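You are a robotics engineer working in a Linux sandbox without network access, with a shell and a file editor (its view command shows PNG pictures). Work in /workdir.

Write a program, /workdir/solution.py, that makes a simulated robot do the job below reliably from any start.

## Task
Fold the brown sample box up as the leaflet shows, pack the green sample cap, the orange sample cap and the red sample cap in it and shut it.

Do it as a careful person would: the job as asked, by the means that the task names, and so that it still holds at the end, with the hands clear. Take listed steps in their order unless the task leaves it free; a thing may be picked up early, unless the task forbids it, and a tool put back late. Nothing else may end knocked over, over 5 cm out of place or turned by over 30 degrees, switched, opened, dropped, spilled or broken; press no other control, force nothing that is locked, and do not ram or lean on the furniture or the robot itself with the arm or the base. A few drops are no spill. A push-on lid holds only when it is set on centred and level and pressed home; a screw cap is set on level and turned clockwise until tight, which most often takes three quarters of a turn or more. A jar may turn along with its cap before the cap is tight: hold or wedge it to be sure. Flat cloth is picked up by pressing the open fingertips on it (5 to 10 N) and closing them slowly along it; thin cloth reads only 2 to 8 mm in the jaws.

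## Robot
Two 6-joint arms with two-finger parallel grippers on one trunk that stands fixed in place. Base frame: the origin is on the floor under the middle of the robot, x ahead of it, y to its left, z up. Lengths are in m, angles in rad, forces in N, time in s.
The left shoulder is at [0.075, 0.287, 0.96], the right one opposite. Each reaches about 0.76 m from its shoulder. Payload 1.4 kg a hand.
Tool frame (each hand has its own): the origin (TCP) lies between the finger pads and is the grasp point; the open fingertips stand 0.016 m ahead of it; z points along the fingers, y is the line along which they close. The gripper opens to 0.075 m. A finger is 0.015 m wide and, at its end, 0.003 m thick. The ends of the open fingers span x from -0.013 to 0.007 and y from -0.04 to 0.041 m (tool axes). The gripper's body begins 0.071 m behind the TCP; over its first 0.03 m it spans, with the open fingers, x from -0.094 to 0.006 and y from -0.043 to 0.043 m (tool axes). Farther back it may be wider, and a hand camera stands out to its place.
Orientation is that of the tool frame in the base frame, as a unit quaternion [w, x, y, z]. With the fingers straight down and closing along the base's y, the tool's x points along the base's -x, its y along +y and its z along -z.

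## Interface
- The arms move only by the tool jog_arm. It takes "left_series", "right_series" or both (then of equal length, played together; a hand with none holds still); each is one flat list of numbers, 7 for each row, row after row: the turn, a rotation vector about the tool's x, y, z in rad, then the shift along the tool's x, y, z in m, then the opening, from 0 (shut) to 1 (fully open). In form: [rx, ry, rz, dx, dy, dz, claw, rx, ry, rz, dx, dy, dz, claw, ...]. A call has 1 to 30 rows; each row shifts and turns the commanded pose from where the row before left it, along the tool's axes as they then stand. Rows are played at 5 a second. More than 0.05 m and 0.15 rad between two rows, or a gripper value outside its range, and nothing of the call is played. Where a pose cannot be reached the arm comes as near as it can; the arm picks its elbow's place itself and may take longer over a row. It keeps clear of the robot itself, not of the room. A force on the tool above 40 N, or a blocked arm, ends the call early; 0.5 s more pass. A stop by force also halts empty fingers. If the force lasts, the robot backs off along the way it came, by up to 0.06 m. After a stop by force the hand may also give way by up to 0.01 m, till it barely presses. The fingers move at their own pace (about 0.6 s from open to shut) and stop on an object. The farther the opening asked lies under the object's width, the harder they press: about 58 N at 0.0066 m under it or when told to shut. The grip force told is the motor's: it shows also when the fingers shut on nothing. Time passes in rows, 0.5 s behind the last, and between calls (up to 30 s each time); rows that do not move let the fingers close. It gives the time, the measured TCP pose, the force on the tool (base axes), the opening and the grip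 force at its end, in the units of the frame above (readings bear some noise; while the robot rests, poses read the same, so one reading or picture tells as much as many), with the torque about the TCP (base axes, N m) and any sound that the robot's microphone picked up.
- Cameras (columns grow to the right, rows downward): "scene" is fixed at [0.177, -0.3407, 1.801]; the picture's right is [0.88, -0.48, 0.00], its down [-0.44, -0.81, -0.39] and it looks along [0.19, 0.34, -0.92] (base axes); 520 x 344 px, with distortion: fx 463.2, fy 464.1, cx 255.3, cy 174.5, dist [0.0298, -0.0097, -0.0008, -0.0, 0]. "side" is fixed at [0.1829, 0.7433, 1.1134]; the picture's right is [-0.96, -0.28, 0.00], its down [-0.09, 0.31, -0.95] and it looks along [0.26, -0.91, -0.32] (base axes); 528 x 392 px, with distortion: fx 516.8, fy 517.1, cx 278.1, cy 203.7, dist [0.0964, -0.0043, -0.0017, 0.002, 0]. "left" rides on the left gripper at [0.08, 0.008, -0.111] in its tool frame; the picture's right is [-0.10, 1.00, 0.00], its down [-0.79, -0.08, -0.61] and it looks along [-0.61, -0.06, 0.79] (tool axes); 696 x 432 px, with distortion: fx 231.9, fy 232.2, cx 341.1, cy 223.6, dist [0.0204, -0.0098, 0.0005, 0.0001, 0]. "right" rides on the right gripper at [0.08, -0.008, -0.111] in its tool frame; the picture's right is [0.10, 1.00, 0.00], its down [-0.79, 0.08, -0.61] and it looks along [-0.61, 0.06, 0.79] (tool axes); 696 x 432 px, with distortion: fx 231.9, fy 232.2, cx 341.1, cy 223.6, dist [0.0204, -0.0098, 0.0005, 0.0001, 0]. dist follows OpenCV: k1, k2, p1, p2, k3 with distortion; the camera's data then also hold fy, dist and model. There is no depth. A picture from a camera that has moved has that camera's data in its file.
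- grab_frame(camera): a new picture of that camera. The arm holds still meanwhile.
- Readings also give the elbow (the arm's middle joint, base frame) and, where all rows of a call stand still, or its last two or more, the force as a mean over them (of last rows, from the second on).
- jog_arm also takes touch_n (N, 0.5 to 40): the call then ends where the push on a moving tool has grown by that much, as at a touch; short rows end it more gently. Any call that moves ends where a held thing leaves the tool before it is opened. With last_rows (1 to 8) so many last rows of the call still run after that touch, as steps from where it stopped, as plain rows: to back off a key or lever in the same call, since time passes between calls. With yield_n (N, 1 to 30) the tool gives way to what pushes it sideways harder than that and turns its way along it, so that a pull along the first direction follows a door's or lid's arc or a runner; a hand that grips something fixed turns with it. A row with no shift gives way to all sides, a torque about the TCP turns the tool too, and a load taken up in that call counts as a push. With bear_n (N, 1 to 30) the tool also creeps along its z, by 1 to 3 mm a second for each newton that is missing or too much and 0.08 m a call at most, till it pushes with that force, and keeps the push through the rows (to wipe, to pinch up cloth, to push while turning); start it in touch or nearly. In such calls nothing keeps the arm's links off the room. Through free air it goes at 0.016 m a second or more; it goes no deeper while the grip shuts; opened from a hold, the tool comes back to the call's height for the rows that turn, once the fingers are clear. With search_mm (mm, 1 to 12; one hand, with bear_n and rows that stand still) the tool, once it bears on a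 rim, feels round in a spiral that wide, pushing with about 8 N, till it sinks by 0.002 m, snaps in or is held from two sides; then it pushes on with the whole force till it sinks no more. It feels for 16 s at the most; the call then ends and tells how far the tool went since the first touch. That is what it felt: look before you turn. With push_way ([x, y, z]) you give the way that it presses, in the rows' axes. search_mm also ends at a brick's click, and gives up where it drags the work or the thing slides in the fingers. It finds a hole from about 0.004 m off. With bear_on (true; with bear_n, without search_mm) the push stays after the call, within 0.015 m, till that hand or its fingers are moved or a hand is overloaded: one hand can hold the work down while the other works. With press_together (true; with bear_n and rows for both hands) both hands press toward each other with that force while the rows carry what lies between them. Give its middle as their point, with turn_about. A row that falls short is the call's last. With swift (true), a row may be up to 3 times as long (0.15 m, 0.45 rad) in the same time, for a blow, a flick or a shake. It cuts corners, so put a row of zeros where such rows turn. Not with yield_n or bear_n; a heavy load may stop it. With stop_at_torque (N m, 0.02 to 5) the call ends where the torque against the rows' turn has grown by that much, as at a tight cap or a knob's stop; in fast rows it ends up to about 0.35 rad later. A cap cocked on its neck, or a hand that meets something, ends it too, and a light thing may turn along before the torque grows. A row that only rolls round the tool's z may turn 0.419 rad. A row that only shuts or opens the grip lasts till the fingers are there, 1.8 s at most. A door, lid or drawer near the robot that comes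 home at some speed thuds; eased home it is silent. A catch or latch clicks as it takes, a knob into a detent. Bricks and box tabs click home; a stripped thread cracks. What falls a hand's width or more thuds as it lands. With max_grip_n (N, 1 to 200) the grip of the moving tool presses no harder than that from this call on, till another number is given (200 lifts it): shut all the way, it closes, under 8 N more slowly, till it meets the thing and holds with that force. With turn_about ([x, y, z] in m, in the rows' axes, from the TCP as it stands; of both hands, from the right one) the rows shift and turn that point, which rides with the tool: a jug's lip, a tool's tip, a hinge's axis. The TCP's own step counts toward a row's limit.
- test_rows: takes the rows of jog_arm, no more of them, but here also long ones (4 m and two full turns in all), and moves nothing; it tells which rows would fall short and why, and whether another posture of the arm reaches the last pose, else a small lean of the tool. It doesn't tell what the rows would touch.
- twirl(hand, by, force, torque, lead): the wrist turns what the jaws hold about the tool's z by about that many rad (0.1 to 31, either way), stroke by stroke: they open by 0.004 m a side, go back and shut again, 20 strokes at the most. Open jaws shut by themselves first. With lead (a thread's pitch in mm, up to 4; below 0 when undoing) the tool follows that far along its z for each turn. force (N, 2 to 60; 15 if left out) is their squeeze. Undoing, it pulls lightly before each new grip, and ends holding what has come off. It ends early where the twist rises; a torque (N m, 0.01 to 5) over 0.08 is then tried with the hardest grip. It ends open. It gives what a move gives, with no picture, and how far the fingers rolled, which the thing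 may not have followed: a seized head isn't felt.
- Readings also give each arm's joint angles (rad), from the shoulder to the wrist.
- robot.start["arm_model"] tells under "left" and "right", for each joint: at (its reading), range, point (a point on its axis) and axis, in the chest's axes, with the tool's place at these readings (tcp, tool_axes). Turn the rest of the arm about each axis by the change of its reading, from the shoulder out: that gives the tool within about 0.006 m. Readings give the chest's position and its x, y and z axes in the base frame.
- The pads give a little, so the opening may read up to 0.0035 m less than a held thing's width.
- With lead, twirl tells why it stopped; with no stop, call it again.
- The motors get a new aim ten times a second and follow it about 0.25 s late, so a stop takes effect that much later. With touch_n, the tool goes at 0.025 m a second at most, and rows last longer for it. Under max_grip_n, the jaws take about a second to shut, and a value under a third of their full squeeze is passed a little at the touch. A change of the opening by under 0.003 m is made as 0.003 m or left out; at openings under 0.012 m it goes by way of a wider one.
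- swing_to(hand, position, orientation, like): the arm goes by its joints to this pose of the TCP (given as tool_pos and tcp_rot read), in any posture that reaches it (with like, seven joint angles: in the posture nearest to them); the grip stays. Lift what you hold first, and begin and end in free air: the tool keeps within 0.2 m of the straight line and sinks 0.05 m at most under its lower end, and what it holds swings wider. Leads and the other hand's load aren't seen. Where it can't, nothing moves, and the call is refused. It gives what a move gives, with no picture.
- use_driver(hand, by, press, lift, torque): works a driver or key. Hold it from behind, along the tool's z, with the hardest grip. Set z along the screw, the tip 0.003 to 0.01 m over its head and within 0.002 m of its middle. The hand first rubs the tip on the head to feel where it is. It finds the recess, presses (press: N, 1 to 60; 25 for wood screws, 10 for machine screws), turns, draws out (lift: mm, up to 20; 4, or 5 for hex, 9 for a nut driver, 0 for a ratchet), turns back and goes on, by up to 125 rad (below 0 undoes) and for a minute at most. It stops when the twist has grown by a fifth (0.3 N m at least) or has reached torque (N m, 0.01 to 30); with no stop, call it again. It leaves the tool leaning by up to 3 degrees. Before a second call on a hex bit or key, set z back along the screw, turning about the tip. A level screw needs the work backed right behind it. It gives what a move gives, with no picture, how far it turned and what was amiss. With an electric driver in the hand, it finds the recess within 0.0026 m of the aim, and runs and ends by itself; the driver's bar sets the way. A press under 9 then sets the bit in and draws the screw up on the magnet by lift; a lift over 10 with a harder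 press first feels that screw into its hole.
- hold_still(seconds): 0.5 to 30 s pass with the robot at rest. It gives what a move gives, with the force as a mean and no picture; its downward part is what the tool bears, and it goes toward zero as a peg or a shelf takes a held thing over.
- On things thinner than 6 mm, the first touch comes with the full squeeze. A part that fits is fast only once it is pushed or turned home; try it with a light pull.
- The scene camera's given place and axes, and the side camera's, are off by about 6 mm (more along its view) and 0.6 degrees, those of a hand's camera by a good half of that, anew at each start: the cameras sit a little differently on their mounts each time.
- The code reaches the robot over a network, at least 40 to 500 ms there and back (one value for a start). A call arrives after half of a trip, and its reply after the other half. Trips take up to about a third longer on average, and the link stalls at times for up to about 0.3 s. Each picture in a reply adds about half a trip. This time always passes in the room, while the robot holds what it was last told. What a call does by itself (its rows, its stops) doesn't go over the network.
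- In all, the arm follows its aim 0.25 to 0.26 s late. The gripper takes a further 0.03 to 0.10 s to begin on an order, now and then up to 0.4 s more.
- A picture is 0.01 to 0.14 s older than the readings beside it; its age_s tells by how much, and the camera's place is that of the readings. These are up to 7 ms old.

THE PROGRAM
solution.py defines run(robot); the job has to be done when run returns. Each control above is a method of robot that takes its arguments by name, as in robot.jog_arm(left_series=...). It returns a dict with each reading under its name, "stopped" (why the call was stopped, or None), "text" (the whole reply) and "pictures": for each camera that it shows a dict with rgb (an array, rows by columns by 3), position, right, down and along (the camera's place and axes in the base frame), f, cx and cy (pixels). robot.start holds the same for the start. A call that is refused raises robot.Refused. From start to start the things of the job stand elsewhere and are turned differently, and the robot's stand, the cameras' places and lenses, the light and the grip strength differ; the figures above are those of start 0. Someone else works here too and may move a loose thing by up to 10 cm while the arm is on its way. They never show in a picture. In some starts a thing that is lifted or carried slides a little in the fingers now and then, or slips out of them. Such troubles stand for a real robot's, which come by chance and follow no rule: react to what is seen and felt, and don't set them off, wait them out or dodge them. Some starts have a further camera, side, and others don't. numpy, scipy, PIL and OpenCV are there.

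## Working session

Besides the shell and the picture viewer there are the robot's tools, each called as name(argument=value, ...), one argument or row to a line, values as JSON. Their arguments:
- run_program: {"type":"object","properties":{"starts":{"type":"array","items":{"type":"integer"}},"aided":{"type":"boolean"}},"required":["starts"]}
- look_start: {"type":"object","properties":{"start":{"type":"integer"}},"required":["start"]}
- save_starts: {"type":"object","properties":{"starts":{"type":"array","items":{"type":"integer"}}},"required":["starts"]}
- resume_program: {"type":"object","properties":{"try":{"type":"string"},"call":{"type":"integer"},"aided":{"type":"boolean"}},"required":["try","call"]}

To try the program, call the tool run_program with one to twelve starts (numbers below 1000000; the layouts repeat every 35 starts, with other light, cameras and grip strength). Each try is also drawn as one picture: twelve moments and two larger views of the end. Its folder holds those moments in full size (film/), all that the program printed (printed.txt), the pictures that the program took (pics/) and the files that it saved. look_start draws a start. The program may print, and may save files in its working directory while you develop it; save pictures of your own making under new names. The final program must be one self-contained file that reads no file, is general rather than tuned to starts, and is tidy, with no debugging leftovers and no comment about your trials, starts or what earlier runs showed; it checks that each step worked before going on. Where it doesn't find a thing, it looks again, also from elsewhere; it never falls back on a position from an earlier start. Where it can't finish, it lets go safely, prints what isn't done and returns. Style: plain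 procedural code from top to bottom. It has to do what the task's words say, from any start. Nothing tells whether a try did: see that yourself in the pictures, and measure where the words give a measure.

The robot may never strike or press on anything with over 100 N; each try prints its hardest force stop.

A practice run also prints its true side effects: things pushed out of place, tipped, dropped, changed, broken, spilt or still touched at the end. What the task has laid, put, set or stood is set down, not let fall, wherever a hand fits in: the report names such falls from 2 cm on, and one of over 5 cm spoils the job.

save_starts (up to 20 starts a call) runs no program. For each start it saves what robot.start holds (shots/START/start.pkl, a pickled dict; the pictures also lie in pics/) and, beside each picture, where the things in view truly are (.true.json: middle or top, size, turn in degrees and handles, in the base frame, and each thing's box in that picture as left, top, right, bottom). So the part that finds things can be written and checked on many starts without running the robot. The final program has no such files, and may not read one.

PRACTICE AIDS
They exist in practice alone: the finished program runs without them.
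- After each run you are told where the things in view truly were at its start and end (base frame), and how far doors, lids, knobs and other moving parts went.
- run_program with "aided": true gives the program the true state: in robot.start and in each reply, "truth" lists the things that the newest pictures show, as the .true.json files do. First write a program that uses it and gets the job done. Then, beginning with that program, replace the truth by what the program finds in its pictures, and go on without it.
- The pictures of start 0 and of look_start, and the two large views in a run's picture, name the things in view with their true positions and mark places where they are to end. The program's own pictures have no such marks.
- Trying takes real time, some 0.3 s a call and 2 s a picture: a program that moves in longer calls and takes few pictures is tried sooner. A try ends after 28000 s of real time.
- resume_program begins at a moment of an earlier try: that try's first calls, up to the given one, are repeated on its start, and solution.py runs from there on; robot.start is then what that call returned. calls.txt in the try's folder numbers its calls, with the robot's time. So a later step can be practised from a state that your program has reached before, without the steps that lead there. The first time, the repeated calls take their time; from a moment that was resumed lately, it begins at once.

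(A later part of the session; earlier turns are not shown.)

```bash
cd /workdir; ls; wc -l src/*.py; cat b.sh; cat sv.sh
```

```text
b.sh
cal.py
cal2.py
cal3.py
callat.sh
d2.py
d2.sh
design.py
dry.py
dry2.py
exp
fit0.py
geo.py
kin.py
last.sh
ld.py
lg.py
lib0.py
lib1.py
lib2.py
lib3.py
maps.pkl
maps.py
mk.sh
mont.py
out.txt
pics
poses.pkl
probe.pkl
runs
s2.sh
scan.py
shots
show.sh
solution.py
src
start0
sv.sh
t.py
t2.py
v
vis.py
  329 src/a_arms.py
  270 src/b_sight.py
  157 src/c_setup.py
  294 src/d_moves.py
  117 src/dbg.py
  160 src/e_caps.py
  319 src/f_steps.py
   22 src/z_run.py
 1668 total
#!/bin/bash
cd /workdir; cat src/[a-z]_*.py src/dbg.py "$@" > solution.py; python3 -m pyflakes solution.py 2>/dev/null | head; python3 -c "compile(open('solution.py').read(),'s','exec')"
#!/bin/bash
# compact summary of a run's out.txt: only the changed angles per survey
python3 - "$@" <<'PY'
import sys,re,glob
for f in sys.argv[1:]:
    f=glob.glob(f'/workdir/runs/{f}/out.txt')[0]; print('==',f.split('/')[-2]); prev=set(); line=''; acts=[]; call=0
    for l in open(f):
        l=l.rstrip(); w=l.split()
        if not w: continue
        if l.startswith('SURVEY'):
            body=l.split(' box[')[0].split()[4:]; cur=set(body); err=re.search(r'box\[(.*?)\]',l); e=[float(x) for x in err.group(1).split()] if err else [0]
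            ch=[b for b in body if b not in prev and not any(re.match(r'([A-Za-z]+)(-?\d+)',b).group(1)==re.match(r'([A-Za-z]+)(-?\d+)',p).group(1) and abs(int(re.match(r'([A-Za-z]+)(-?\d+)',b).group(2))-int(re.match(r'([A-Za-z]+)(-?\d+)',p).group(2)))<3 and ('(' in b)==('(' in p) for p in prev)]
            a=acts[-1] if acts else '-'; acts=[]
            pose=f"{float(w[1])*1e3:.0f},{float(w[2])*1e3:.0f},{float(w[3]):.0f}"
            pend=f" | {a}:"+(' '.join(ch) if ch or a not in('drag','carry') else '')+(' '+pose if a in('drag','carry') else '')+(f' ERR{e}' if max(map(abs,e))>4.5 else ''); prev=cur; line+=pend
        elif l.startswith('## state'):
            if 'survey' in l: line+=f'@{w[2]}'
            elif 'cap' != w[-1]: print(line); line=f'{" ".join(w[2:4]+w[5:])}'
        elif l.startswith(('PRINT','Traceback')) or l.startswith('  !!') : line+=' <'+l.strip()[:130].replace('PRINT ','')+'>'
        elif l.startswith('MOVE CAP'): line+=' cap:'+w[2]
        elif ':' in w[0] and w[0].split(':')[0] in('drag_stroke','carry_stroke','pinch','fold','fold_ear','raise_front','roll_front','lift_lid','raise_lid','close_lid','carry_cap'): acts.append(w[0].split(':')[0].replace('_stroke',''))
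    print(line)
PY
```

```bash
cd /workdir; cat src/a_arms.py
```

```text
"""Folds a die-cut mailer box, packs three caps in it and shuts it, with two arms.

The flat blank first serves as a calibration target for both arms. Each crease is then started by a pinch, folded
well past its place to beat the spring of the card, and measured in the hand cameras against a jointed model.
The base frame is in metres. The box frame is in millimetres: u from the front wall to the lid, v to the left of
that, z up from the table. Angles of tools and creases are in degrees, joint angles in radians.
"""
import re
from types import SimpleNamespace

import cv2
import numpy as np
from scipy.ndimage import (binary_fill_holes, distance_transform_edt, gaussian_filter1d, map_coordinates,
                           uniform_filter1d)
from scipy.optimize import least_squares
from scipy.spatial.transform import Rotation

HANDS = ("left", "right")
SIDE = {"left": 1, "right": -1}
OTHER = {"left": "right", "right": "left"}
TABLE = 0.74
UP = np.array([0.0, 0.0, 1.0])
FINGERS_DOWN = np.diag([-1.0, 1.0, -1.0])
WRIST_TO_TOOL = np.array([[0.0, 0, 1], [0, 1, 0], [-1, 0, 0]])
TOOL_OFFSET = np.array([0.044, 0, 0.1663])
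JOINT_LOW = np.array([-2.58, -1.535, 0.27, -1.535, 0.035, -2.059])
JOINT_HIGH = np.array([3.01, 2.059, 3.054, 1.535, 3.106, 2.059])
JOINT_STIFFNESS = np.array([80, 80, 80, 10, 10, 10.0])
JOINT_FRICTION = np.radians([0.4, 1.1, 0.85, 1.0, 0.75, 0.8])
JOINT_PLAY = np.radians([0.14, 0.09, 0.08, 0.16, 0.14, 0.25])
JOINT_SAG = np.radians([0, 0, 0, 0.7, 0.7, 0.3])
FULL_GRIP = 200
# The robot keeps these balls (x, y, z in the tool frame, radius) out of the block that its trunk stands in
GUARD_BALLS = np.array([(-20, 0, -45, 44), (-80, 0, -86, 51), (80, 0, -111, 28), (-44, 0, -166, 45)]) / 1000
TRUNK = np.array([0.154, 0.373, 0.842])

NOW = SimpleNamespace(robot=None, reply=None, sounds="", box=None, free=None, caps={}, places={})
ARM = {hand: SimpleNamespace() for hand in HANDS}


class Trouble(Exception):
    """A move was stopped or can't be made, or a check failed."""


# ---------------------------------------------------------------- geometry

def rot(vector):
    return cv2.Rodrigues(np.asarray(vector, float))[0]


def rotvec(matrix):
    return cv2.Rodrigues(matrix)[0].ravel()


def about(axis, degrees):
    return rot(np.asarray(axis, float) * np.radians(degrees))


def norm(vector):
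    return float(np.linalg.norm(vector))


def sin(degrees):
    return np.sin(np.radians(degrees))


def cos(degrees):
    return np.cos(np.radians(degrees))


def wrap(degrees):
    return (degrees + 180) % 360 - 180


def facing(yaw, pitch=0.0, roll=0.0):
    """Fingers down and the camera looking toward yaw; pitch tips the fingers that way, roll to the left of it."""
    return about(UP, yaw) @ about((1, 0, 0), roll) @ about((0, -1, 0), pitch) @ FINGERS_DOWN


def fingertip(x=1.0, y=0.0):
    """A point in the plane of the fingertips, from millimetres along the tool's x and y."""
    return np.array([x, y, 16.0]) / 1000


# ---------------------------------------------------------------- arm model

def shoulder(hand):
    return np.array([0.06, 0.3 * SIDE[hand], 0.96])


def chain(hand, q):
    """The nominal tool place and axes, and the place and axis of each joint."""
    s = SIDE[hand]
    links = (((0, 0, -s), 0, (0.02, 0, 0)), ((0, 1, 0), 0, (0, 0, 0.264)), ((0, 1, 0), np.pi / 2, (0.245, 0, 0.06)),
             ((0, 1, 0), 0, (0.074, 0, 0)), ((0, 0, s), np.pi / 2, (0, 0, 0)), ((-s, 0, 0), 0, (0, 0, 0)))
    place, turn, origins, axes = shoulder(hand), np.eye(3), [], []
    for angle, (axis, zero, link) in zip(q, links):
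        origins.append(place)
        axes.append(turn @ axis)
        turn = turn @ rot(np.multiply(axis, angle - zero))
        place = place + turn @ link
    turn = turn @ WRIST_TO_TOOL
    return place + turn @ TOOL_OFFSET, turn, np.array(origins), np.array(axes)


def jacobian(hand, q, point):
    place, turn, origins, axes = chain(hand, q)
    return np.cross(axes, place + turn @ point - origins).T


def inverse(hand, place, turn):
    """The nominal joint angles for a tool pose."""
    s = SIDE[hand]
    wrist = place - turn @ TOOL_OFFSET - shoulder(hand)
    swing = np.arctan2(wrist[1], wrist[0])
    local = rot(-swing * UP) @ turn @ WRIST_TO_TOOL.T
    dip = np.arctan2(-local[2, 0], local[0, 0])
    out, up = np.hypot(*wrist[:2]) - 0.02 - 0.074 * np.cos(dip), wrist[2] + 0.074 * np.sin(dip)
    upper, fore = 0.264, np.hypot(0.245, 0.06)
    stretch = (out ** 2 + up ** 2 - upper ** 2 - fore ** 2) / (2 * upper * fore)
    if abs(stretch) > 1:
        raise Trouble(f"the {hand} arm can't reach {np.round(place, 3)}")
    bend = np.arccos(stretch)
    lift = np.arctan2(out, up) - np.arctan2(fore * np.sin(bend), upper + fore * np.cos(bend))
    elbow = bend + np.arctan2(0.06, 0.245)
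    return np.array([-s * swing, lift, elbow, dip - lift - elbow + np.pi / 2,
                     np.pi / 2 + s * np.arcsin(np.clip(local[1, 0], -1, 1)),
                     -s * np.arctan2(-local[1, 2], local[1, 1])])


def sag(hand, q):
    """How far the wrist joints give under the gripper's weight."""
    return JOINT_SAG * jacobian(hand, q, (-0.035, 0, -0.1))[2] * -8.8


def true_pose(hand, q, error):
    """The tool pose for joint readings q. error holds six joint offsets, then the shoulder's shift and tilt."""
    q = q + error[:6]
    place, turn = chain(hand, q + sag(hand, q))[:2]
    tilt = rot((*error[9:11], 0))
    return shoulder(hand) + error[6:9] + tilt @ (place - shoulder(hand)), tilt @ turn


def solve(hand, at, turn, point, spare=0.03):
    """The joint readings at which a point of the tool truly lies at the given place."""
    error = ARM[hand].error
    tilt = rot((*error[9:11], 0)).T
    q = inverse(hand, shoulder(hand) + tilt @ (at - turn @ point - shoulder(hand) - error[6:9]), tilt @ turn)
    q = q - sag(hand, q) - error[:6]
    if np.any(q < JOINT_LOW + spare) or np.any(q > JOINT_HIGH - spare):
        raise Trouble(f"a joint of the {hand} arm is at its limit for {np.round(at, 3)}")
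    return q


def can_reach(hand, at, turn, point=fingertip()):
    """Whether a tool point gets there with the joints off their limits, the elbow bent and the hand off the trunk."""
    try:
        q = solve(hand, at, turn, point, spare=0.1)
    except Trouble:
        return False
    place, axes = chain(hand, q)[:2]
    outside = np.maximum(np.abs(place + GUARD_BALLS[:, :3] @ axes.T) - TRUNK, 0)
    return q[2] > 0.62 and (np.linalg.norm(outside, axis=1) - GUARD_BALLS[:, 3]).min() > 0.008


def less_play(hand, q):
    """Joint readings, less the play on the side that each motor pulls to."""
    return q - JOINT_PLAY * np.clip((ARM[hand].command_q - q) / (JOINT_FRICTION - JOINT_PLAY), -1, 1)


def joints(hand):
    return less_play(hand, np.delete(NOW.reply[hand + "_joint angles"], 2))


def where(hand):
    """The true place of the tool point in use, and the tool's axes."""
    place, turn = true_pose(hand, joints(hand), ARM[hand].error)
    return place + turn @ ARM[hand].aim["point"], turn


def gap(hand):
    return NOW.reply[hand + "_gripper_width"] * 1000


# ---------------------------------------------------------------- moving

def rebase(hand):
    """Takes the measured pose as the command, as the robot does at the start and after a stop."""
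    arm = ARM[hand]
    w, x, y, z = NOW.reply[hand + "_tcp_rot"]
    arm.command = np.array(NOW.reply[hand + "_tool_pos"]), Rotation.from_quat([x, y, z, w]).as_matrix()
    arm.command_q = np.delete(NOW.reply[hand + "_joint angles"], 2)


def aim_here(hand):
    arm = ARM[hand]
    arm.q, arm.heading = joints(hand), np.zeros(6)
    at, turn = where(hand)
    arm.aim.update(at=at, turn=turn, push=np.zeros(3))


def to(at=None, turn=None, gap=None, push=None, point=None):
    """A waypoint: the place of a tool point, the tool's axes, the opening in mm and the force to push with."""
    given = dict(at=at, turn=turn, gap=gap, push=push, point=point)
    return {key: value for key, value in given.items() if value is not None}


def use(hand, point):
    """Steers another point of the tool from now on."""
    aim = ARM[hand].aim
    aim.update(at=aim["at"] + aim["turn"] @ (point - aim["point"]), point=point)


def target(hand, q, aim):
    """The joint command that leads q by the friction and by what it takes to push as aimed."""
    arm = ARM[hand]
    arm.heading = np.clip(arm.heading + (q - arm.q) / np.radians(0.15), -1, 1)
    arm.q = q
    lead = np.where(arm.heading > 0, *arm.friction) * arm.heading
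    lead = lead + jacobian(hand, q, aim["point"]).T @ aim["push"] / JOINT_STIFFNESS
    return np.clip(q + lead, JOINT_LOW + 0.02, JOINT_HIGH - 0.02), aim["gap"]


def row(hand, q, opening):
    arm = ARM[hand]
    (place, turn), (new_place, new_turn) = arm.command, chain(hand, q)[:2]
    shift, twist = turn.T @ (new_place - place), rotvec(turn.T @ new_turn)
    share = 1 / max(1, norm(shift) / 0.049, norm(twist) / 0.148)
    arm.command, arm.command_q = (place + turn @ shift * share, turn @ rot(twist * share)), q
    return [float(value) for value in (*twist * share, *shift * share, np.clip(opening / 75, 0, 1))]


def play(targets, **options):
    """Plays joint commands for one or both hands. Springy card can look like a lost load: that stop is passed."""
    NOW.sounds = ""
    for _ in range(20):
        count = len(next(iter(targets.values())))
        if not count:
            return
        idle = {hand: [(arm.command_q, arm.aim["gap"])] * count for hand, arm in ARM.items()}
        series = {hand + "_series": [value for step in steps[:30] for value in row(hand, *step)]
                  for hand, steps in targets.items()}
        NOW.reply = NOW.robot.jog_arm(**series, **options)
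        text = NOW.reply["text"]
        NOW.sounds += " ".join(re.findall("heard.*", text))
        if not NOW.reply["stopped"] and "out of reach" not in text:
            targets = {hand: steps[30:] for hand, steps in targets.items()}
            continue
        for hand in HANDS:
            rebase(hand)
        stop = re.search(r"stopped in row (\d+)", text)
        if not stop or "left the tool" not in text:
            break
        done = min(int(stop.group(1)), count) - 1
        targets = {hand: steps[done:done + 1] + steps[done:] for hand, steps in {**idle, **targets}.items()}
    for hand in HANDS:
        aim_here(hand)
    raise Trouble(f"a move was cut short ({NOW.reply['stopped']})")


def blend(start, end, share):
    mixed = {key: start[key] + (end[key] - start[key]) * share for key in ("at", "push", "point")}
    return dict(mixed, gap=end["gap"], turn=start["turn"] @ rot(rotvec(start["turn"].T @ end["turn"]) * share))


def move(ways, step=0.025, turn_step=0.11, push_step=5, hold=1, **options):
    """Moves one or both hands along straight lines through their waypoints, then holds for some rows."""
    aims = {hand: [ARM[hand].aim] for hand in ways}
    for leg in zip(*ways.values()):
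        ends = {hand: (aims[hand][-1], {**aims[hand][-1], **way}) for hand, way in zip(ways, leg)}
        count = max(max(1, norm(b["at"] - a["at"]) / step, norm(b["point"] - a["point"]) / step,
                        norm(rotvec(a["turn"].T @ b["turn"])) / turn_step, norm(b["push"] - a["push"]) / push_step)
                    for a, b in ends.values())
        count = int(np.ceil(count - 1e-6))
        for hand in ways:
            aims[hand] += [blend(*ends[hand], (i + 1) / count) for i in range(count)]
    aims = {hand: steps[1:] + steps[-1:] * hold for hand, steps in aims.items()}
    poses = {hand: [solve(hand, aim["at"], aim["turn"], aim["point"]) for aim in aims[hand]] for hand in ways}
    for hand in ways:
        ARM[hand].aim = aims[hand][-1]
    play({hand: [target(hand, *pair) for pair in zip(poses[hand], aims[hand])] for hand in ways}, **options)


def go(hand, *ways, **options):
    move({hand: ways}, **options)


def travel(ways, hold=0, **options):
    """Moves one or both hands by their joints through free air."""
    aims = {hand: {**ARM[hand].aim, "push": np.zeros(3), "point": fingertip(), **way} for hand, way in ways.items()}
    ends = {hand: (ARM[hand].q, solve(hand, aim["at"], aim["turn"], aim["point"])) for hand, aim in aims.items()}
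    count = 1
    for hand in ways:
        poses = [chain(hand, q) for q in np.linspace(*ends[hand], 11)]
        for a, b in zip(poses, poses[1:]):
            count = max(count, 10 * norm(b[0] - a[0]) / 0.04, 10 * norm(rotvec(a[1].T @ b[1])) / 0.125)
        ARM[hand].aim = aims[hand]
    shares = np.minimum(1, np.arange(1, np.ceil(count) + 1 + hold) / np.ceil(count))
    play({hand: [target(hand, a + (b - a) * share, aims[hand]) for share in shares]
          for hand, (a, b) in ends.items()}, **options)


def settle(hand, tries=2):
    """Learns each joint's friction from where it came to rest, and closes in on the aim."""
    arm = ARM[hand]
    for left in range(tries, -1, -1):
        arm.q = joints(hand)
        lag = (arm.command_q - arm.q) * arm.heading
        for j in np.flatnonzero(np.abs(arm.heading) > 0.99):
            arm.friction[int(arm.heading[j] < 0), j] = np.clip(lag[j], 0.2 * JOINT_FRICTION[j], 2.4 * JOINT_FRICTION[j])
        if not left or norm(where(hand)[0] - arm.aim["at"]) < 0.0012:
            return
        go(hand, to(), hold=2)


def servo(ways, most, **options):
    """Follows waypoints against a load, each hand pushing harder (up to most newtons) for what it falls short."""
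    for leg in zip(*ways.values()):
        move({hand: [way] for hand, way in zip(ways, leg)}, **options)
        for hand in ways:
            aim = ARM[hand].aim
            levers = jacobian(hand, joints(hand), aim["point"])
            push = aim["push"] + 0.6 * np.linalg.solve(levers / JOINT_STIFFNESS @ levers.T, aim["at"] - where(hand)[0])
            aim["push"] = push * most / max(most, norm(push))


def wait(seconds):
    NOW.reply = NOW.robot.hold_still(seconds=seconds)
```

```bash
cd /workdir; cat src/b_sight.py src/c_setup.py
```

```text
# ---------------------------------------------------------------- box model

def rectangle(u0, u1, v0, v1):
    return [(u0, v0), (u1, v0), (u1, v1), (u0, v1)]


def blank_panels():
    """name -> (parent, a point on the crease, the way the panel points when flat, convex outlines), in mm."""
    panels = {
        "front": ("base", (-66.7, 0), (-1, 0), [rectangle(-107.7, -66.7, -101.5, 101.5)]),
        "top": ("front", (-107.7, 0), (-1, 0), [rectangle(-114.5, -107.7, -97, 97)]),
        "inner": ("top", (-114.5, 0), (-1, 0), [rectangle(-154.5, -114.5, -97, 97), rectangle(-157.5, -154, 40, 73),
                                                rectangle(-157.5, -154, -73, -40)]),
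        "back": ("base", (66.6, 0), (1, 0), [rectangle(66.6, 107.5, -101.5, 101.5)]),
        "lid": ("back", (107.5, 0), (1, 0), [rectangle(107.5, 230.5, -97, 97)]),
        "flap": ("lid", (230.5, 0), (1, 0), [[(230.5, -91), (262.7, -80), (262.7, 80), (230.5, 91)]])}
    front_ear = np.array([(-63.2, 104.5), (-116.8, 104.5), (-116.8, 130.2), (-100, 141), (-63.2, 141)])
    back_ear = np.array([(63.2, 104.5), (110, 104.5), (110, 130.5), (92, 141), (63.2, 141)])
    wing = np.array([(114, 97), (117, 107.5), (127, 118.5), (137, 124.5), (149, 129.5), (210.5, 129.5), (222, 97)])
    for name, s in SIDE.items():
        panels[name + " side"] = ("base", (0, s * 101.5), (0, s), [rectangle(-63.2, 63.2, s * 101.5, s * 142.5)])
        panels[name + " front ear"] = (name + " side", (-63.2, 0), (-1, 0), [front_ear * (1, s)])
        panels[name + " back ear"] = (name + " side", (63.2, 0), (1, 0), [back_ear * (1, s)])
        panels[name + " wing"] = ("lid", (0, s * 97), (0, s), [wing * (1, s)])
    return panels


def flat(points):
    return np.insert(np.asarray(points, float), 2, 0, axis=-1)


def edge_samples(outline):
    """Points every few millimetres along an outline, with the outward direction at each."""
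    samples = []
    for a, b in zip(outline, np.roll(outline, -1, axis=0)):
        length = norm(b - a)
        out = np.cross(b - a, UP) / length
        out *= np.sign(out @ (a - outline.mean(0)))
        samples += [(a + (b - a) * s / length, out) for s in np.arange(length % 0.005 / 2 + 0.0025, length, 0.005)]
    return np.array(samples)


PANELS = blank_panels()
OUTLINES = [("base", flat(rectangle(-66.7, 66.6, -101.5, 101.5)) / 1000)]
OUTLINES += [(name, flat(outline) / 1000) for name, panel in PANELS.items() for outline in panel[3]]
EDGES = [edge_samples(outline) for _, outline in OUTLINES]
HALF_CARD = 0.0015
POSE = ("x", "y", "yaw")


def panel_frames(box):
    """For each panel, the shift and turn that take its flat outline to the base frame."""
    frames = {"base": (np.array([box["x"], box["y"], TABLE + HALF_CARD]), about(UP, box["yaw"]))}
    for name, (parent, crease, out, _) in PANELS.items():
        place, turn = frames[parent]
        crease, fold = flat(crease) / 1000, about((out[1], -out[0], 0), box[name])
        frames[name] = place + turn @ (crease - fold @ crease), turn @ fold
    return frames


def solids(box):
    """The corners of each convex piece of card, in the base frame."""
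    frames = panel_frames(box)
    return [frames[name][0] + np.vstack([outline + HALF_CARD * UP, outline - HALF_CARD * UP]) @ frames[name][1].T
            for name, outline in OUTLINES]


def edge_points(box):
    """For each edge sample: its place, the outward direction and the panel's normal, in the base frame."""
    frames = panel_frames(box)
    parts = []
    for (name, _), samples in zip(OUTLINES, EDGES):
        place, turn = frames[name]
        parts.append([place + samples[:, 0] @ turn.T, samples[:, 1] @ turn.T, np.tile(turn[:, 2], (len(samples), 1))])
    return [np.vstack(column) for column in zip(*parts)]


def paint(shape, pieces):
    mask = np.zeros(shape, np.uint8)
    for piece in pieces:
        cv2.fillConvexPoly(mask, cv2.convexHull(np.int32(np.clip(piece, -4000, 4000) * 8)), 1, shift=3)
    return mask


def along(u, v, z):
    """A direction or force in the box's axes."""
    return about(UP, NOW.box["yaw"]) @ np.array([u, v, z], float)


def spot(u, v, z=0.0):
    """A place in the box's frame."""
    return np.array([NOW.box["x"], NOW.box["y"], TABLE]) + along(u, v, z) / 1000


def in_box(place):
    return about(UP, -NOW.box["yaw"]) @ (place - spot(0, 0)) * 1000


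# ---------------------------------------------------------------- pictures

MOUNT = {"left": (np.array([0.0804, 0.0078, -0.111]), rot([-0.4963, -0.5477, 1.6016])),
         "right": (np.array([0.0804, -0.0079, -0.1104]), rot([-0.5335, -0.4838, 1.4154]))}
CELL = 0.004
GRID = np.stack(np.meshgrid(np.arange(0, 0.9, CELL), np.arange(-0.7, 0.7, CELL), indexing="ij"), axis=-1)
CARD_OVER_TABLE = 0.18


def mount(hand, error):
    """The camera's pose in the tool frame. The last six entries of error are its shift and turn."""
    return MOUNT[hand][0] + error[11:14], rot(error[14:17]) @ MOUNT[hand][1]


def camera_pose(hand, q, error):
    (place, turn), (offset, tilt) = true_pose(hand, q, error), mount(hand, error)
    return place + turn @ offset, turn @ tilt


def project(view, points, pose=None):
    place, turn = pose or view.pose
    seen = (points - place) @ turn
    x, y = np.moveaxis(seen[..., :2] / np.maximum(seen[..., 2:], 1e-3), -1, 0)
    k1, k2, p1, p2, k3 = view.dist
    r2 = np.minimum(x * x + y * y, 4)
    gain = 1 + r2 * (k1 + r2 * (k2 + r2 * k3))
    return np.stack([view.f * (x * gain + 2 * p1 * x * y + p2 * (r2 + 2 * x * x)) + view.cx,
                     view.fy * (y * gain + p1 * (r2 + 2 * y * y) + 2 * p2 * x * y) + view.cy], axis=-1)


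def from_above(view, image, height=0.0):
    """An image as it falls on a level plane over the table, cell by cell of GRID."""
    pixels = np.float32(project(view, np.insert(GRID, 2, TABLE + height, axis=-1)))
    return cv2.remap(np.float32(image), pixels[..., 0], pixels[..., 1], cv2.INTER_LINEAR)


def cell(points):
    """Places as (column, row) of GRID."""
    return ((points[..., :2] - GRID[0, 0]) / CELL)[..., ::-1]


def sample(image, pixels):
    return map_coordinates(image, [pixels[..., 1], pixels[..., 0]], order=1)


def classify(view):
    """Adds the picture's log colours, its warmth, and card: 1 on card, -1 on the table, 0 on anything else."""
    view.logs = np.log(cv2.GaussianBlur(np.float32(view.rgb), (0, 0), 0.8) + 2)
    red, green, blue = np.moveaxis(view.logs, -1, 0)
    view.warmth = red - blue
    beige = (np.abs(green - (red + blue) / 2) < 0.12) & (red > np.log(30))
    near = (np.abs(GRID - (0.4, 0)) < (0.22, 0.4)).all(-1) & (from_above(view, beige) > 0.99)
    light, warmth = from_above(view, red)[near], from_above(view, view.warmth)[near]
    view.light = red - np.percentile(np.append(light, 0), 80)
    bright = from_above(view, view.light)[near] > -0.7
    counts = gaussian_filter1d(np.histogram(warmth[bright], 80, (0, 0.8))[0] + 1.0, 1.5)
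    shift = round(CARD_OVER_TABLE * 100)
    table = (8 + np.argmax(counts[8:46] * counts[8 + shift:46 + shift]) + 0.5) / 100
    excess = view.warmth - table
    known = beige & (excess > -0.09) & (excess < 0.42) & ((view.light > -1) | (excess > CARD_OVER_TABLE))
    view.card = np.float32(np.clip((excess - CARD_OVER_TABLE / 2) / 0.05, -1, 1) * known)
    return view


def take_view(camera):
    """A new picture with the camera's true pose. A hand camera's given pose tells the joint readings for it."""
    view = SimpleNamespace(**NOW.robot.grab_frame(camera=camera)["pictures"][camera], camera=camera)
    axes = Rotation.from_matrix(np.array([view.right, view.down, view.along]).T).as_matrix()
    view.pose = np.array(view.position), axes
    if camera in HANDS:
        turn = axes @ MOUNT[camera][1].T
        view.q = less_play(camera, inverse(camera, view.position - turn @ MOUNT[camera][0], turn))
        view.pose = camera_pose(camera, view.q, ARM[camera].error)
    return classify(view)


# ---------------------------------------------------------------- finding the box

def silhouette(view, box, pose=None):
    return paint(view.card.shape, [project(view, solid, pose) for solid in solids(box)])


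def search(views, box, turns, reach):
    """Slides the box's outline over the table in the given turns, and gives the best place in each, best first."""
    maps = [from_above(view, view.card, 0.003) for view in views]
    middle = np.array([box["x"], box["y"]])
    half = 90
    found = []
    for turn in turns:
        score = 0
        for view, seen in zip(views, maps):
            eye = view.pose[0]
            shadows = [eye + (solid - eye) * (eye[2] - TABLE - 0.003) / np.maximum(eye[2] - solid[:, 2:], 0.02)
                       for solid in solids({**box, "yaw": box["yaw"] + turn})]
            mask = paint((2 * half + 1,) * 2, [cell(shadow) - cell(middle) + half for shadow in shadows])
            score = score + cv2.filter2D(seen, -1, 2.0 * mask - cv2.dilate(mask, np.ones((9, 9))),
                                         borderType=cv2.BORDER_CONSTANT)
        score[np.linalg.norm(GRID - middle, axis=-1) > reach] = -np.inf
        x, y = GRID.reshape(-1, 2)[score.argmax()]
        found.append((score.max(), {**box, "x": x, "y": y, "yaw": box["yaw"] + turn}))
    return [box for _, box in sorted(found, key=lambda pair: -pair[0])]


def match_edges(view, box, pose, reach):
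    """Looks for the step from card to table within reach pixels of each edge on the box's silhouette."""
    places, outs, normals = edge_points(box)
    middle = project(view, places, pose)
    across = (project(view, places + 0.001 * np.cross(outs, normals), pose) - middle)[:, ::-1] * (1, -1)
    across /= np.linalg.norm(across, axis=1, keepdims=True) + 1e-9
    across *= np.sign(((project(view, places + 0.001 * outs, pose) - middle) * across).sum(1))[:, None]
    faces = HALF_CARD * np.sign(((project(view, places + 0.001 * normals, pose) - middle) * across).sum(1))[:, None]
    pixels = project(view, places + faces * normals, pose)
    mask = np.float32(silhouette(view, box, pose))
    exposed = sum(sample(mask, pixels + across * far) for far in (2.5, 4.5, 7)) < 0.1
    exposed &= (np.abs(sample(view.card, pixels + across * 4)) > 0.3) & (np.abs(sample(view.card, pixels - across * 4)) > 0.3)
    offsets = np.arange(-reach - 5, reach + 5.1, 0.5)
    lines = pixels[:, None] + across[:, None] * offsets[:, None]
    means = uniform_filter1d(sample(view.card, lines), 7, axis=1)
    steps = means[:, :-12] - means[:, 12:]
    slopes = -gaussian_filter1d(sample(view.warmth, lines), 2, axis=1, order=1)[:, 6:-6] * (steps > 1.2)
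    best = np.clip((slopes * (1 - 0.3 * np.abs(offsets[6:-6]) / reach)).argmax(1), 2, slopes.shape[1] - 3)
    window = best[:, None] + np.arange(-2, 3)
    weights = np.maximum(np.take_along_axis(slopes, window, 1), 0) ** 2
    found = (weights * offsets[6:-6][window]).sum(1) / (weights.sum(1) + 1e-12)
    good = np.flatnonzero(exposed & (weights.min(1) > 0) & (np.abs(found) < reach))
    return SimpleNamespace(index=good, faces=faces[good], across=across[good], exposed=int(exposed.sum()),
                           pixels=pixels[good] + across[good] * found[good, None])


def fit(views, box, spread, slack, reaches):
    """Fits the box's entries named in spread, and each camera's pose within slack (m, rad), to the card's edges."""
    names = list(spread)
    scales = np.r_[list(spread.values()), np.tile(np.repeat(slack, 3), len(views))]

    def unpack(x):
        x = x * scales
        moved = {**box, **{name: box[name] + change for name, change in zip(names, x)}}
        shifts = x[len(names):].reshape(-1, 6)
        return moved, [(view.pose[0] + s[:3], rot(s[3:]) @ view.pose[1]) for view, s in zip(views, shifts)]

    def misses(x):
        moved, poses = unpack(x)
        places, _, normals = edge_points(moved)
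        return np.concatenate([((project(view, places[m.index] + m.faces * normals[m.index], pose) - m.pixels)
                                * m.across).sum(1) for view, pose, m in zip(views, poses, matches)])

    x = np.zeros(len(scales))
    for reach in reaches:
        moved, poses = unpack(x)
        matches = [match_edges(view, moved, pose, reach) for view, pose in zip(views, poses)]
        for _ in range(4):
            miss = misses(x)
            weight = 1 / np.sqrt(1 + (miss / max(0.7, reach / 5)) ** 2)
            slope = np.array([misses(x + 1e-4 * unit) - miss for unit in np.eye(len(x))]).T / 1e-4 * weight[:, None]
            certainty = slope.T @ slope + np.eye(len(x))
            x = x - np.linalg.solve(certainty, slope.T @ (miss * weight) + x)
    moved, poses = unpack(x)
    hits = int((np.abs(misses(x)) < 1.2).sum())
    return SimpleNamespace(box=moved, poses=poses, hits=hits, share=hits / max(1, sum(m.exposed for m in matches)),
                           doubt=np.linalg.inv(certainty) * np.outer(scales, scales))


def coverage(views, box):
    """How much more card than table the box's silhouettes cover, in pixels."""
    return sum(view.card[silhouette(view, box) > 0].sum() for view in views)


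def scan(views, box, name, low, high):
    """The angle of one crease that covers best; the present one, where the pictures don't tell."""
    return max(np.arange(low, high + 1, 4.0), key=lambda a: coverage(views, {**box, name: a}) - 0.5 * abs(a - box[name]))


# ---------------------------------------------------------------- calibration

# x, y toward the hand's own side, height, then yaw, pitch and roll toward the other side
CALIBRATION_POSES = ((0.36, 0.14, 0.20, 0, 8, 12), (0.36, 0.24, 0.13, 75, 15, 0), (0.38, 0.17, 0.09, 0, 12, 50),
                     (0.45, 0.08, 0.11, 10, 28, 0), (0.35, 0.05, 0.10, 10, 25, -35), (0.36, 0.02, 0.10, -55, 0, 12),
                     (0.29, 0.06, 0.10, 20, 0, 0))
ARM_DOUBT = np.repeat([0.04, 0.006, 0.014, 0.003, 0.006], [6, 3, 2, 3, 3])
FINGER_APEXES = np.array([(0.0065, -0.0395, 0.016), (0.0065, 0.0395, 0.016)])


def resting(hand):
    return to(np.array([0.27, 0.32 * SIDE[hand] - 0.02, 0.91]), facing(0))


def rest(*hands):
    away = [hand for hand in hands if norm(ARM[hand].aim["at"] - resting(hand)["at"]) > 0.02]
    if away:
        travel({hand: resting(hand) for hand in away})


def find_apexes(view):
    """Where the two open fingertips end in a hand camera's picture; not a number where the background is dark."""
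    apexes = np.full((2, 2), np.nan)
    for k, (column, line) in enumerate(np.int32(project(view, FINGER_APEXES, MOUNT[view.camera]))):
        patch = np.float32(view.rgb[line - 16:line + 16, column - 20:column + 20, 0])
        patch = cv2.resize(cv2.GaussianBlur(patch, (0, 0), 0.6), None, fx=4, fy=4, interpolation=cv2.INTER_CUBIC)
        dark, light = np.percentile(patch, 2), np.median(patch[:40])
        labels = cv2.connectedComponents(np.uint8(patch < (dark + light) / 2))[1]
        lines, columns = np.nonzero(labels == np.bincount(labels[-1], minlength=2)[1:].argmax() + 1)
        if light > 2 * dark and len(lines) and lines.min() > 8:
            apexes[k] = column - 20.375 + columns[lines < lines.min() + 4].mean() / 4, line - 16.5 + lines.min() / 4
    return apexes


def fit_arms(views, box):
    """Fits both arms' errors to the camera poses seen against the blank. Gives the worst view's misfit."""
    middle = np.array([box["x"], box["y"], TABLE])
    noise = np.diag(np.repeat([0.0005, 0.002], 3) ** 2)
    weights = [np.linalg.cholesky(np.linalg.inv(view.doubt + noise)).T for view in views]
    apexes = {view.camera: (view, np.ma.median(np.ma.masked_invalid(
        [other.apexes for other in views if other.camera == view.camera]), axis=0)) for view in views}
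    scales = np.r_[ARM_DOUBT, ARM_DOUBT, 0.03, 0.03, 0.1]

    def misses(x):
        x = x * scales
        errors, shift, turn = dict(zip(HANDS, x[:34].reshape(2, 17))), flat(x[34:36]), rot(x[36] * UP)
        parts = []
        for view, weight in zip(views, weights):
            place, axes = camera_pose(view.camera, view.q, errors[view.camera])
            seen_place, seen_axes = middle + shift + turn @ (view.seen[0] - middle), turn @ view.seen[1]
            parts.append(weight @ np.r_[place - seen_place, rotvec(axes @ seen_axes.T)])
        for hand, (view, pixels) in apexes.items():
            parts.append(np.ma.filled(project(view, FINGER_APEXES, mount(hand, errors[hand])) - pixels, 0).ravel() / 0.6)
        return np.concatenate(parts + [x / scales])

    result = least_squares(misses, np.zeros(len(scales)), loss="soft_l1", f_scale=2, ftol=1e-4)
    x = result.x * scales
    for hand, error in zip(HANDS, x[:34].reshape(2, 17)):
        ARM[hand].error = error
        aim_here(hand)
    for view in views:
        view.pose = camera_pose(view.camera, view.q, ARM[view.camera].error)
    NOW.box = {**box, "x": box["x"] + x[34], "y": box["y"] + x[35], "yaw": box["yaw"] + np.degrees(x[36])}
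    return np.sqrt((result.fun[:6 * len(views)].reshape(-1, 6) ** 2).mean(1)).max()


def sight_blank(view, box):
    """Adds to a view the pose that its camera must have if the flat blank lies as box says."""
    near = search([view], box, np.arange(-9, 10, 3), 0.08)[0]
    turn = about(UP, box["yaw"] - near["yaw"])
    place = flat([box["x"], box["y"]]) + turn @ (view.pose[0] - flat([near["x"], near["y"]]))
    result = fit([SimpleNamespace(**{**vars(view), "pose": (place, turn @ view.pose[1])})], box, {}, (0.015, 0.06),
                 (20, 14, 9, 6, 4, 3))
    view.seen, view.doubt, view.apexes = result.poses[0], result.doubt * 2, find_apexes(view)
    return result.hits > 60 and result.share > 0.75


def calibrate():
    """Finds the flat blank and looks at it from many postures with each hand."""
    for _ in range(3):
        travel({hand: dict(resting(hand), gap=75) for hand in HANDS}, hold=3)
        overview = [take_view(camera) for camera in ("scene", *HANDS)]
        blank = {"x": 0.4, "y": 0.0, "yaw": 0.0, **dict.fromkeys(PANELS, 0.0)}
        blank = search(overview, blank, np.arange(0, 360, 6), 0.35)[0]
        views = []
        for hand in HANDS:
            s = SIDE[hand]
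            for x, y, height, yaw, pitch, roll in CALIBRATION_POSES:
                travel({hand: to(np.array([x, s * y, TABLE + height]), facing(-s * yaw, pitch, -s * roll))}, hold=4)
                settle(hand, tries=0)
                view = take_view(hand)
                if sight_blank(view, blank):
                    views.append(view)
                    if len(views) == 1 or views[-2].camera != hand:
                        fit_arms(views, blank)
            travel({hand: to(np.array([0.3, s * 0.15, 0.9]), facing(0))})
            rest(hand)
        if all(sum(view.camera == hand for view in views) >= 5 for hand in HANDS) and fit_arms(views, blank) < 3:
            for view in overview[1:]:
                view.pose = camera_pose(view.camera, view.q, ARM[view.camera].error)
            return overview + views
    raise Trouble("the flat box wasn't seen well enough to calibrate the arms")


# ---------------------------------------------------------------- table and caps

CAPS = ("green", "orange", "red")
CAP_RADIUS, CAP_HEIGHT = 0.029, 0.026


def cap_colours(view):
    red, green, blue = np.moveaxis(view.logs, -1, 0)
    fiery = (red - green > 0.42) & (red - blue > 0.9)
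    yellowish = green - blue > 0.6 * (red - green)
    return {"green": (green - red > 0.55) & (green - blue > 0.38), "orange": fiery & yellowish, "red": fiery & ~yellowish}


def find_cap(views, colour):
    """The place of a cap in the nearest view that shows it whole, or None."""
    found = []
    for view in views:
        mask = np.uint8(from_above(view, cap_colours(view)[colour], CAP_HEIGHT / 2) > 0.5)
        for contour in cv2.findContours(mask, cv2.RETR_EXTERNAL, cv2.CHAIN_APPROX_SIMPLE)[0]:
            moments = cv2.moments(cv2.convexHull(contour))
            if moments["m00"] < 80:
                continue
            place = GRID[0, 0] + CELL * np.array([moments["m01"], moments["m10"]]) / moments["m00"]
            sight = np.append(place, TABLE) - view.pose[0]
            radius = CAP_RADIUS - CELL / 2
            whole = np.pi * radius ** 2 + 2 * radius * CAP_HEIGHT * norm(sight[:2]) / -sight[2]
            misfit = abs(moments["m00"] * CELL ** 2 / whole - 1)
            if misfit < 0.25 and place[0] < 0.78 and abs(place[1]) < 0.58:
                found.append((norm(sight) + 2 * misfit, *place))
    return np.array(min(found)[1:]) if found else None


def map_table(views):
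    """Marks the cells that more views show as table or card than as floor, leaflet or anything else."""
    votes = 0
    for view in views:
        labels = cv2.connectedComponents(cv2.erode(np.uint8(view.card != 0), np.ones((3, 3))))[1]
        table = (labels > 0) & (np.bincount(labels.ravel())[labels] > 6000)
        grey = (view.light < -0.7) & (view.logs[..., 1] - view.logs[..., 0] < 0.15)
        caps = cv2.dilate(np.uint8(sum(cap_colours(view).values())), np.ones((9, 9))) > 0
        votes = votes + from_above(view, np.where(table, 1, np.where(grey | caps, 0, -1)))
    disc = cv2.getStructuringElement(cv2.MORPH_ELLIPSE, (19, 19))
    free = cv2.morphologyEx(np.uint8(votes > 0.5), cv2.MORPH_CLOSE, disc) & (votes > -1.5)
    labels = cv2.connectedComponents(cv2.morphologyEx(free, cv2.MORPH_OPEN, disc))[1]
    NOW.free = binary_fill_holes(labels == np.bincount(labels[labels > 0]).argmax())


def room(start, way):
    """How far the free table goes from a place in a direction."""
    steps = np.arange(0, 0.8, CELL)
    return steps[np.argmin(sample(np.float32(NOW.free), cell(np.array(start) + np.outer(steps, way))) > 0.5)]
```

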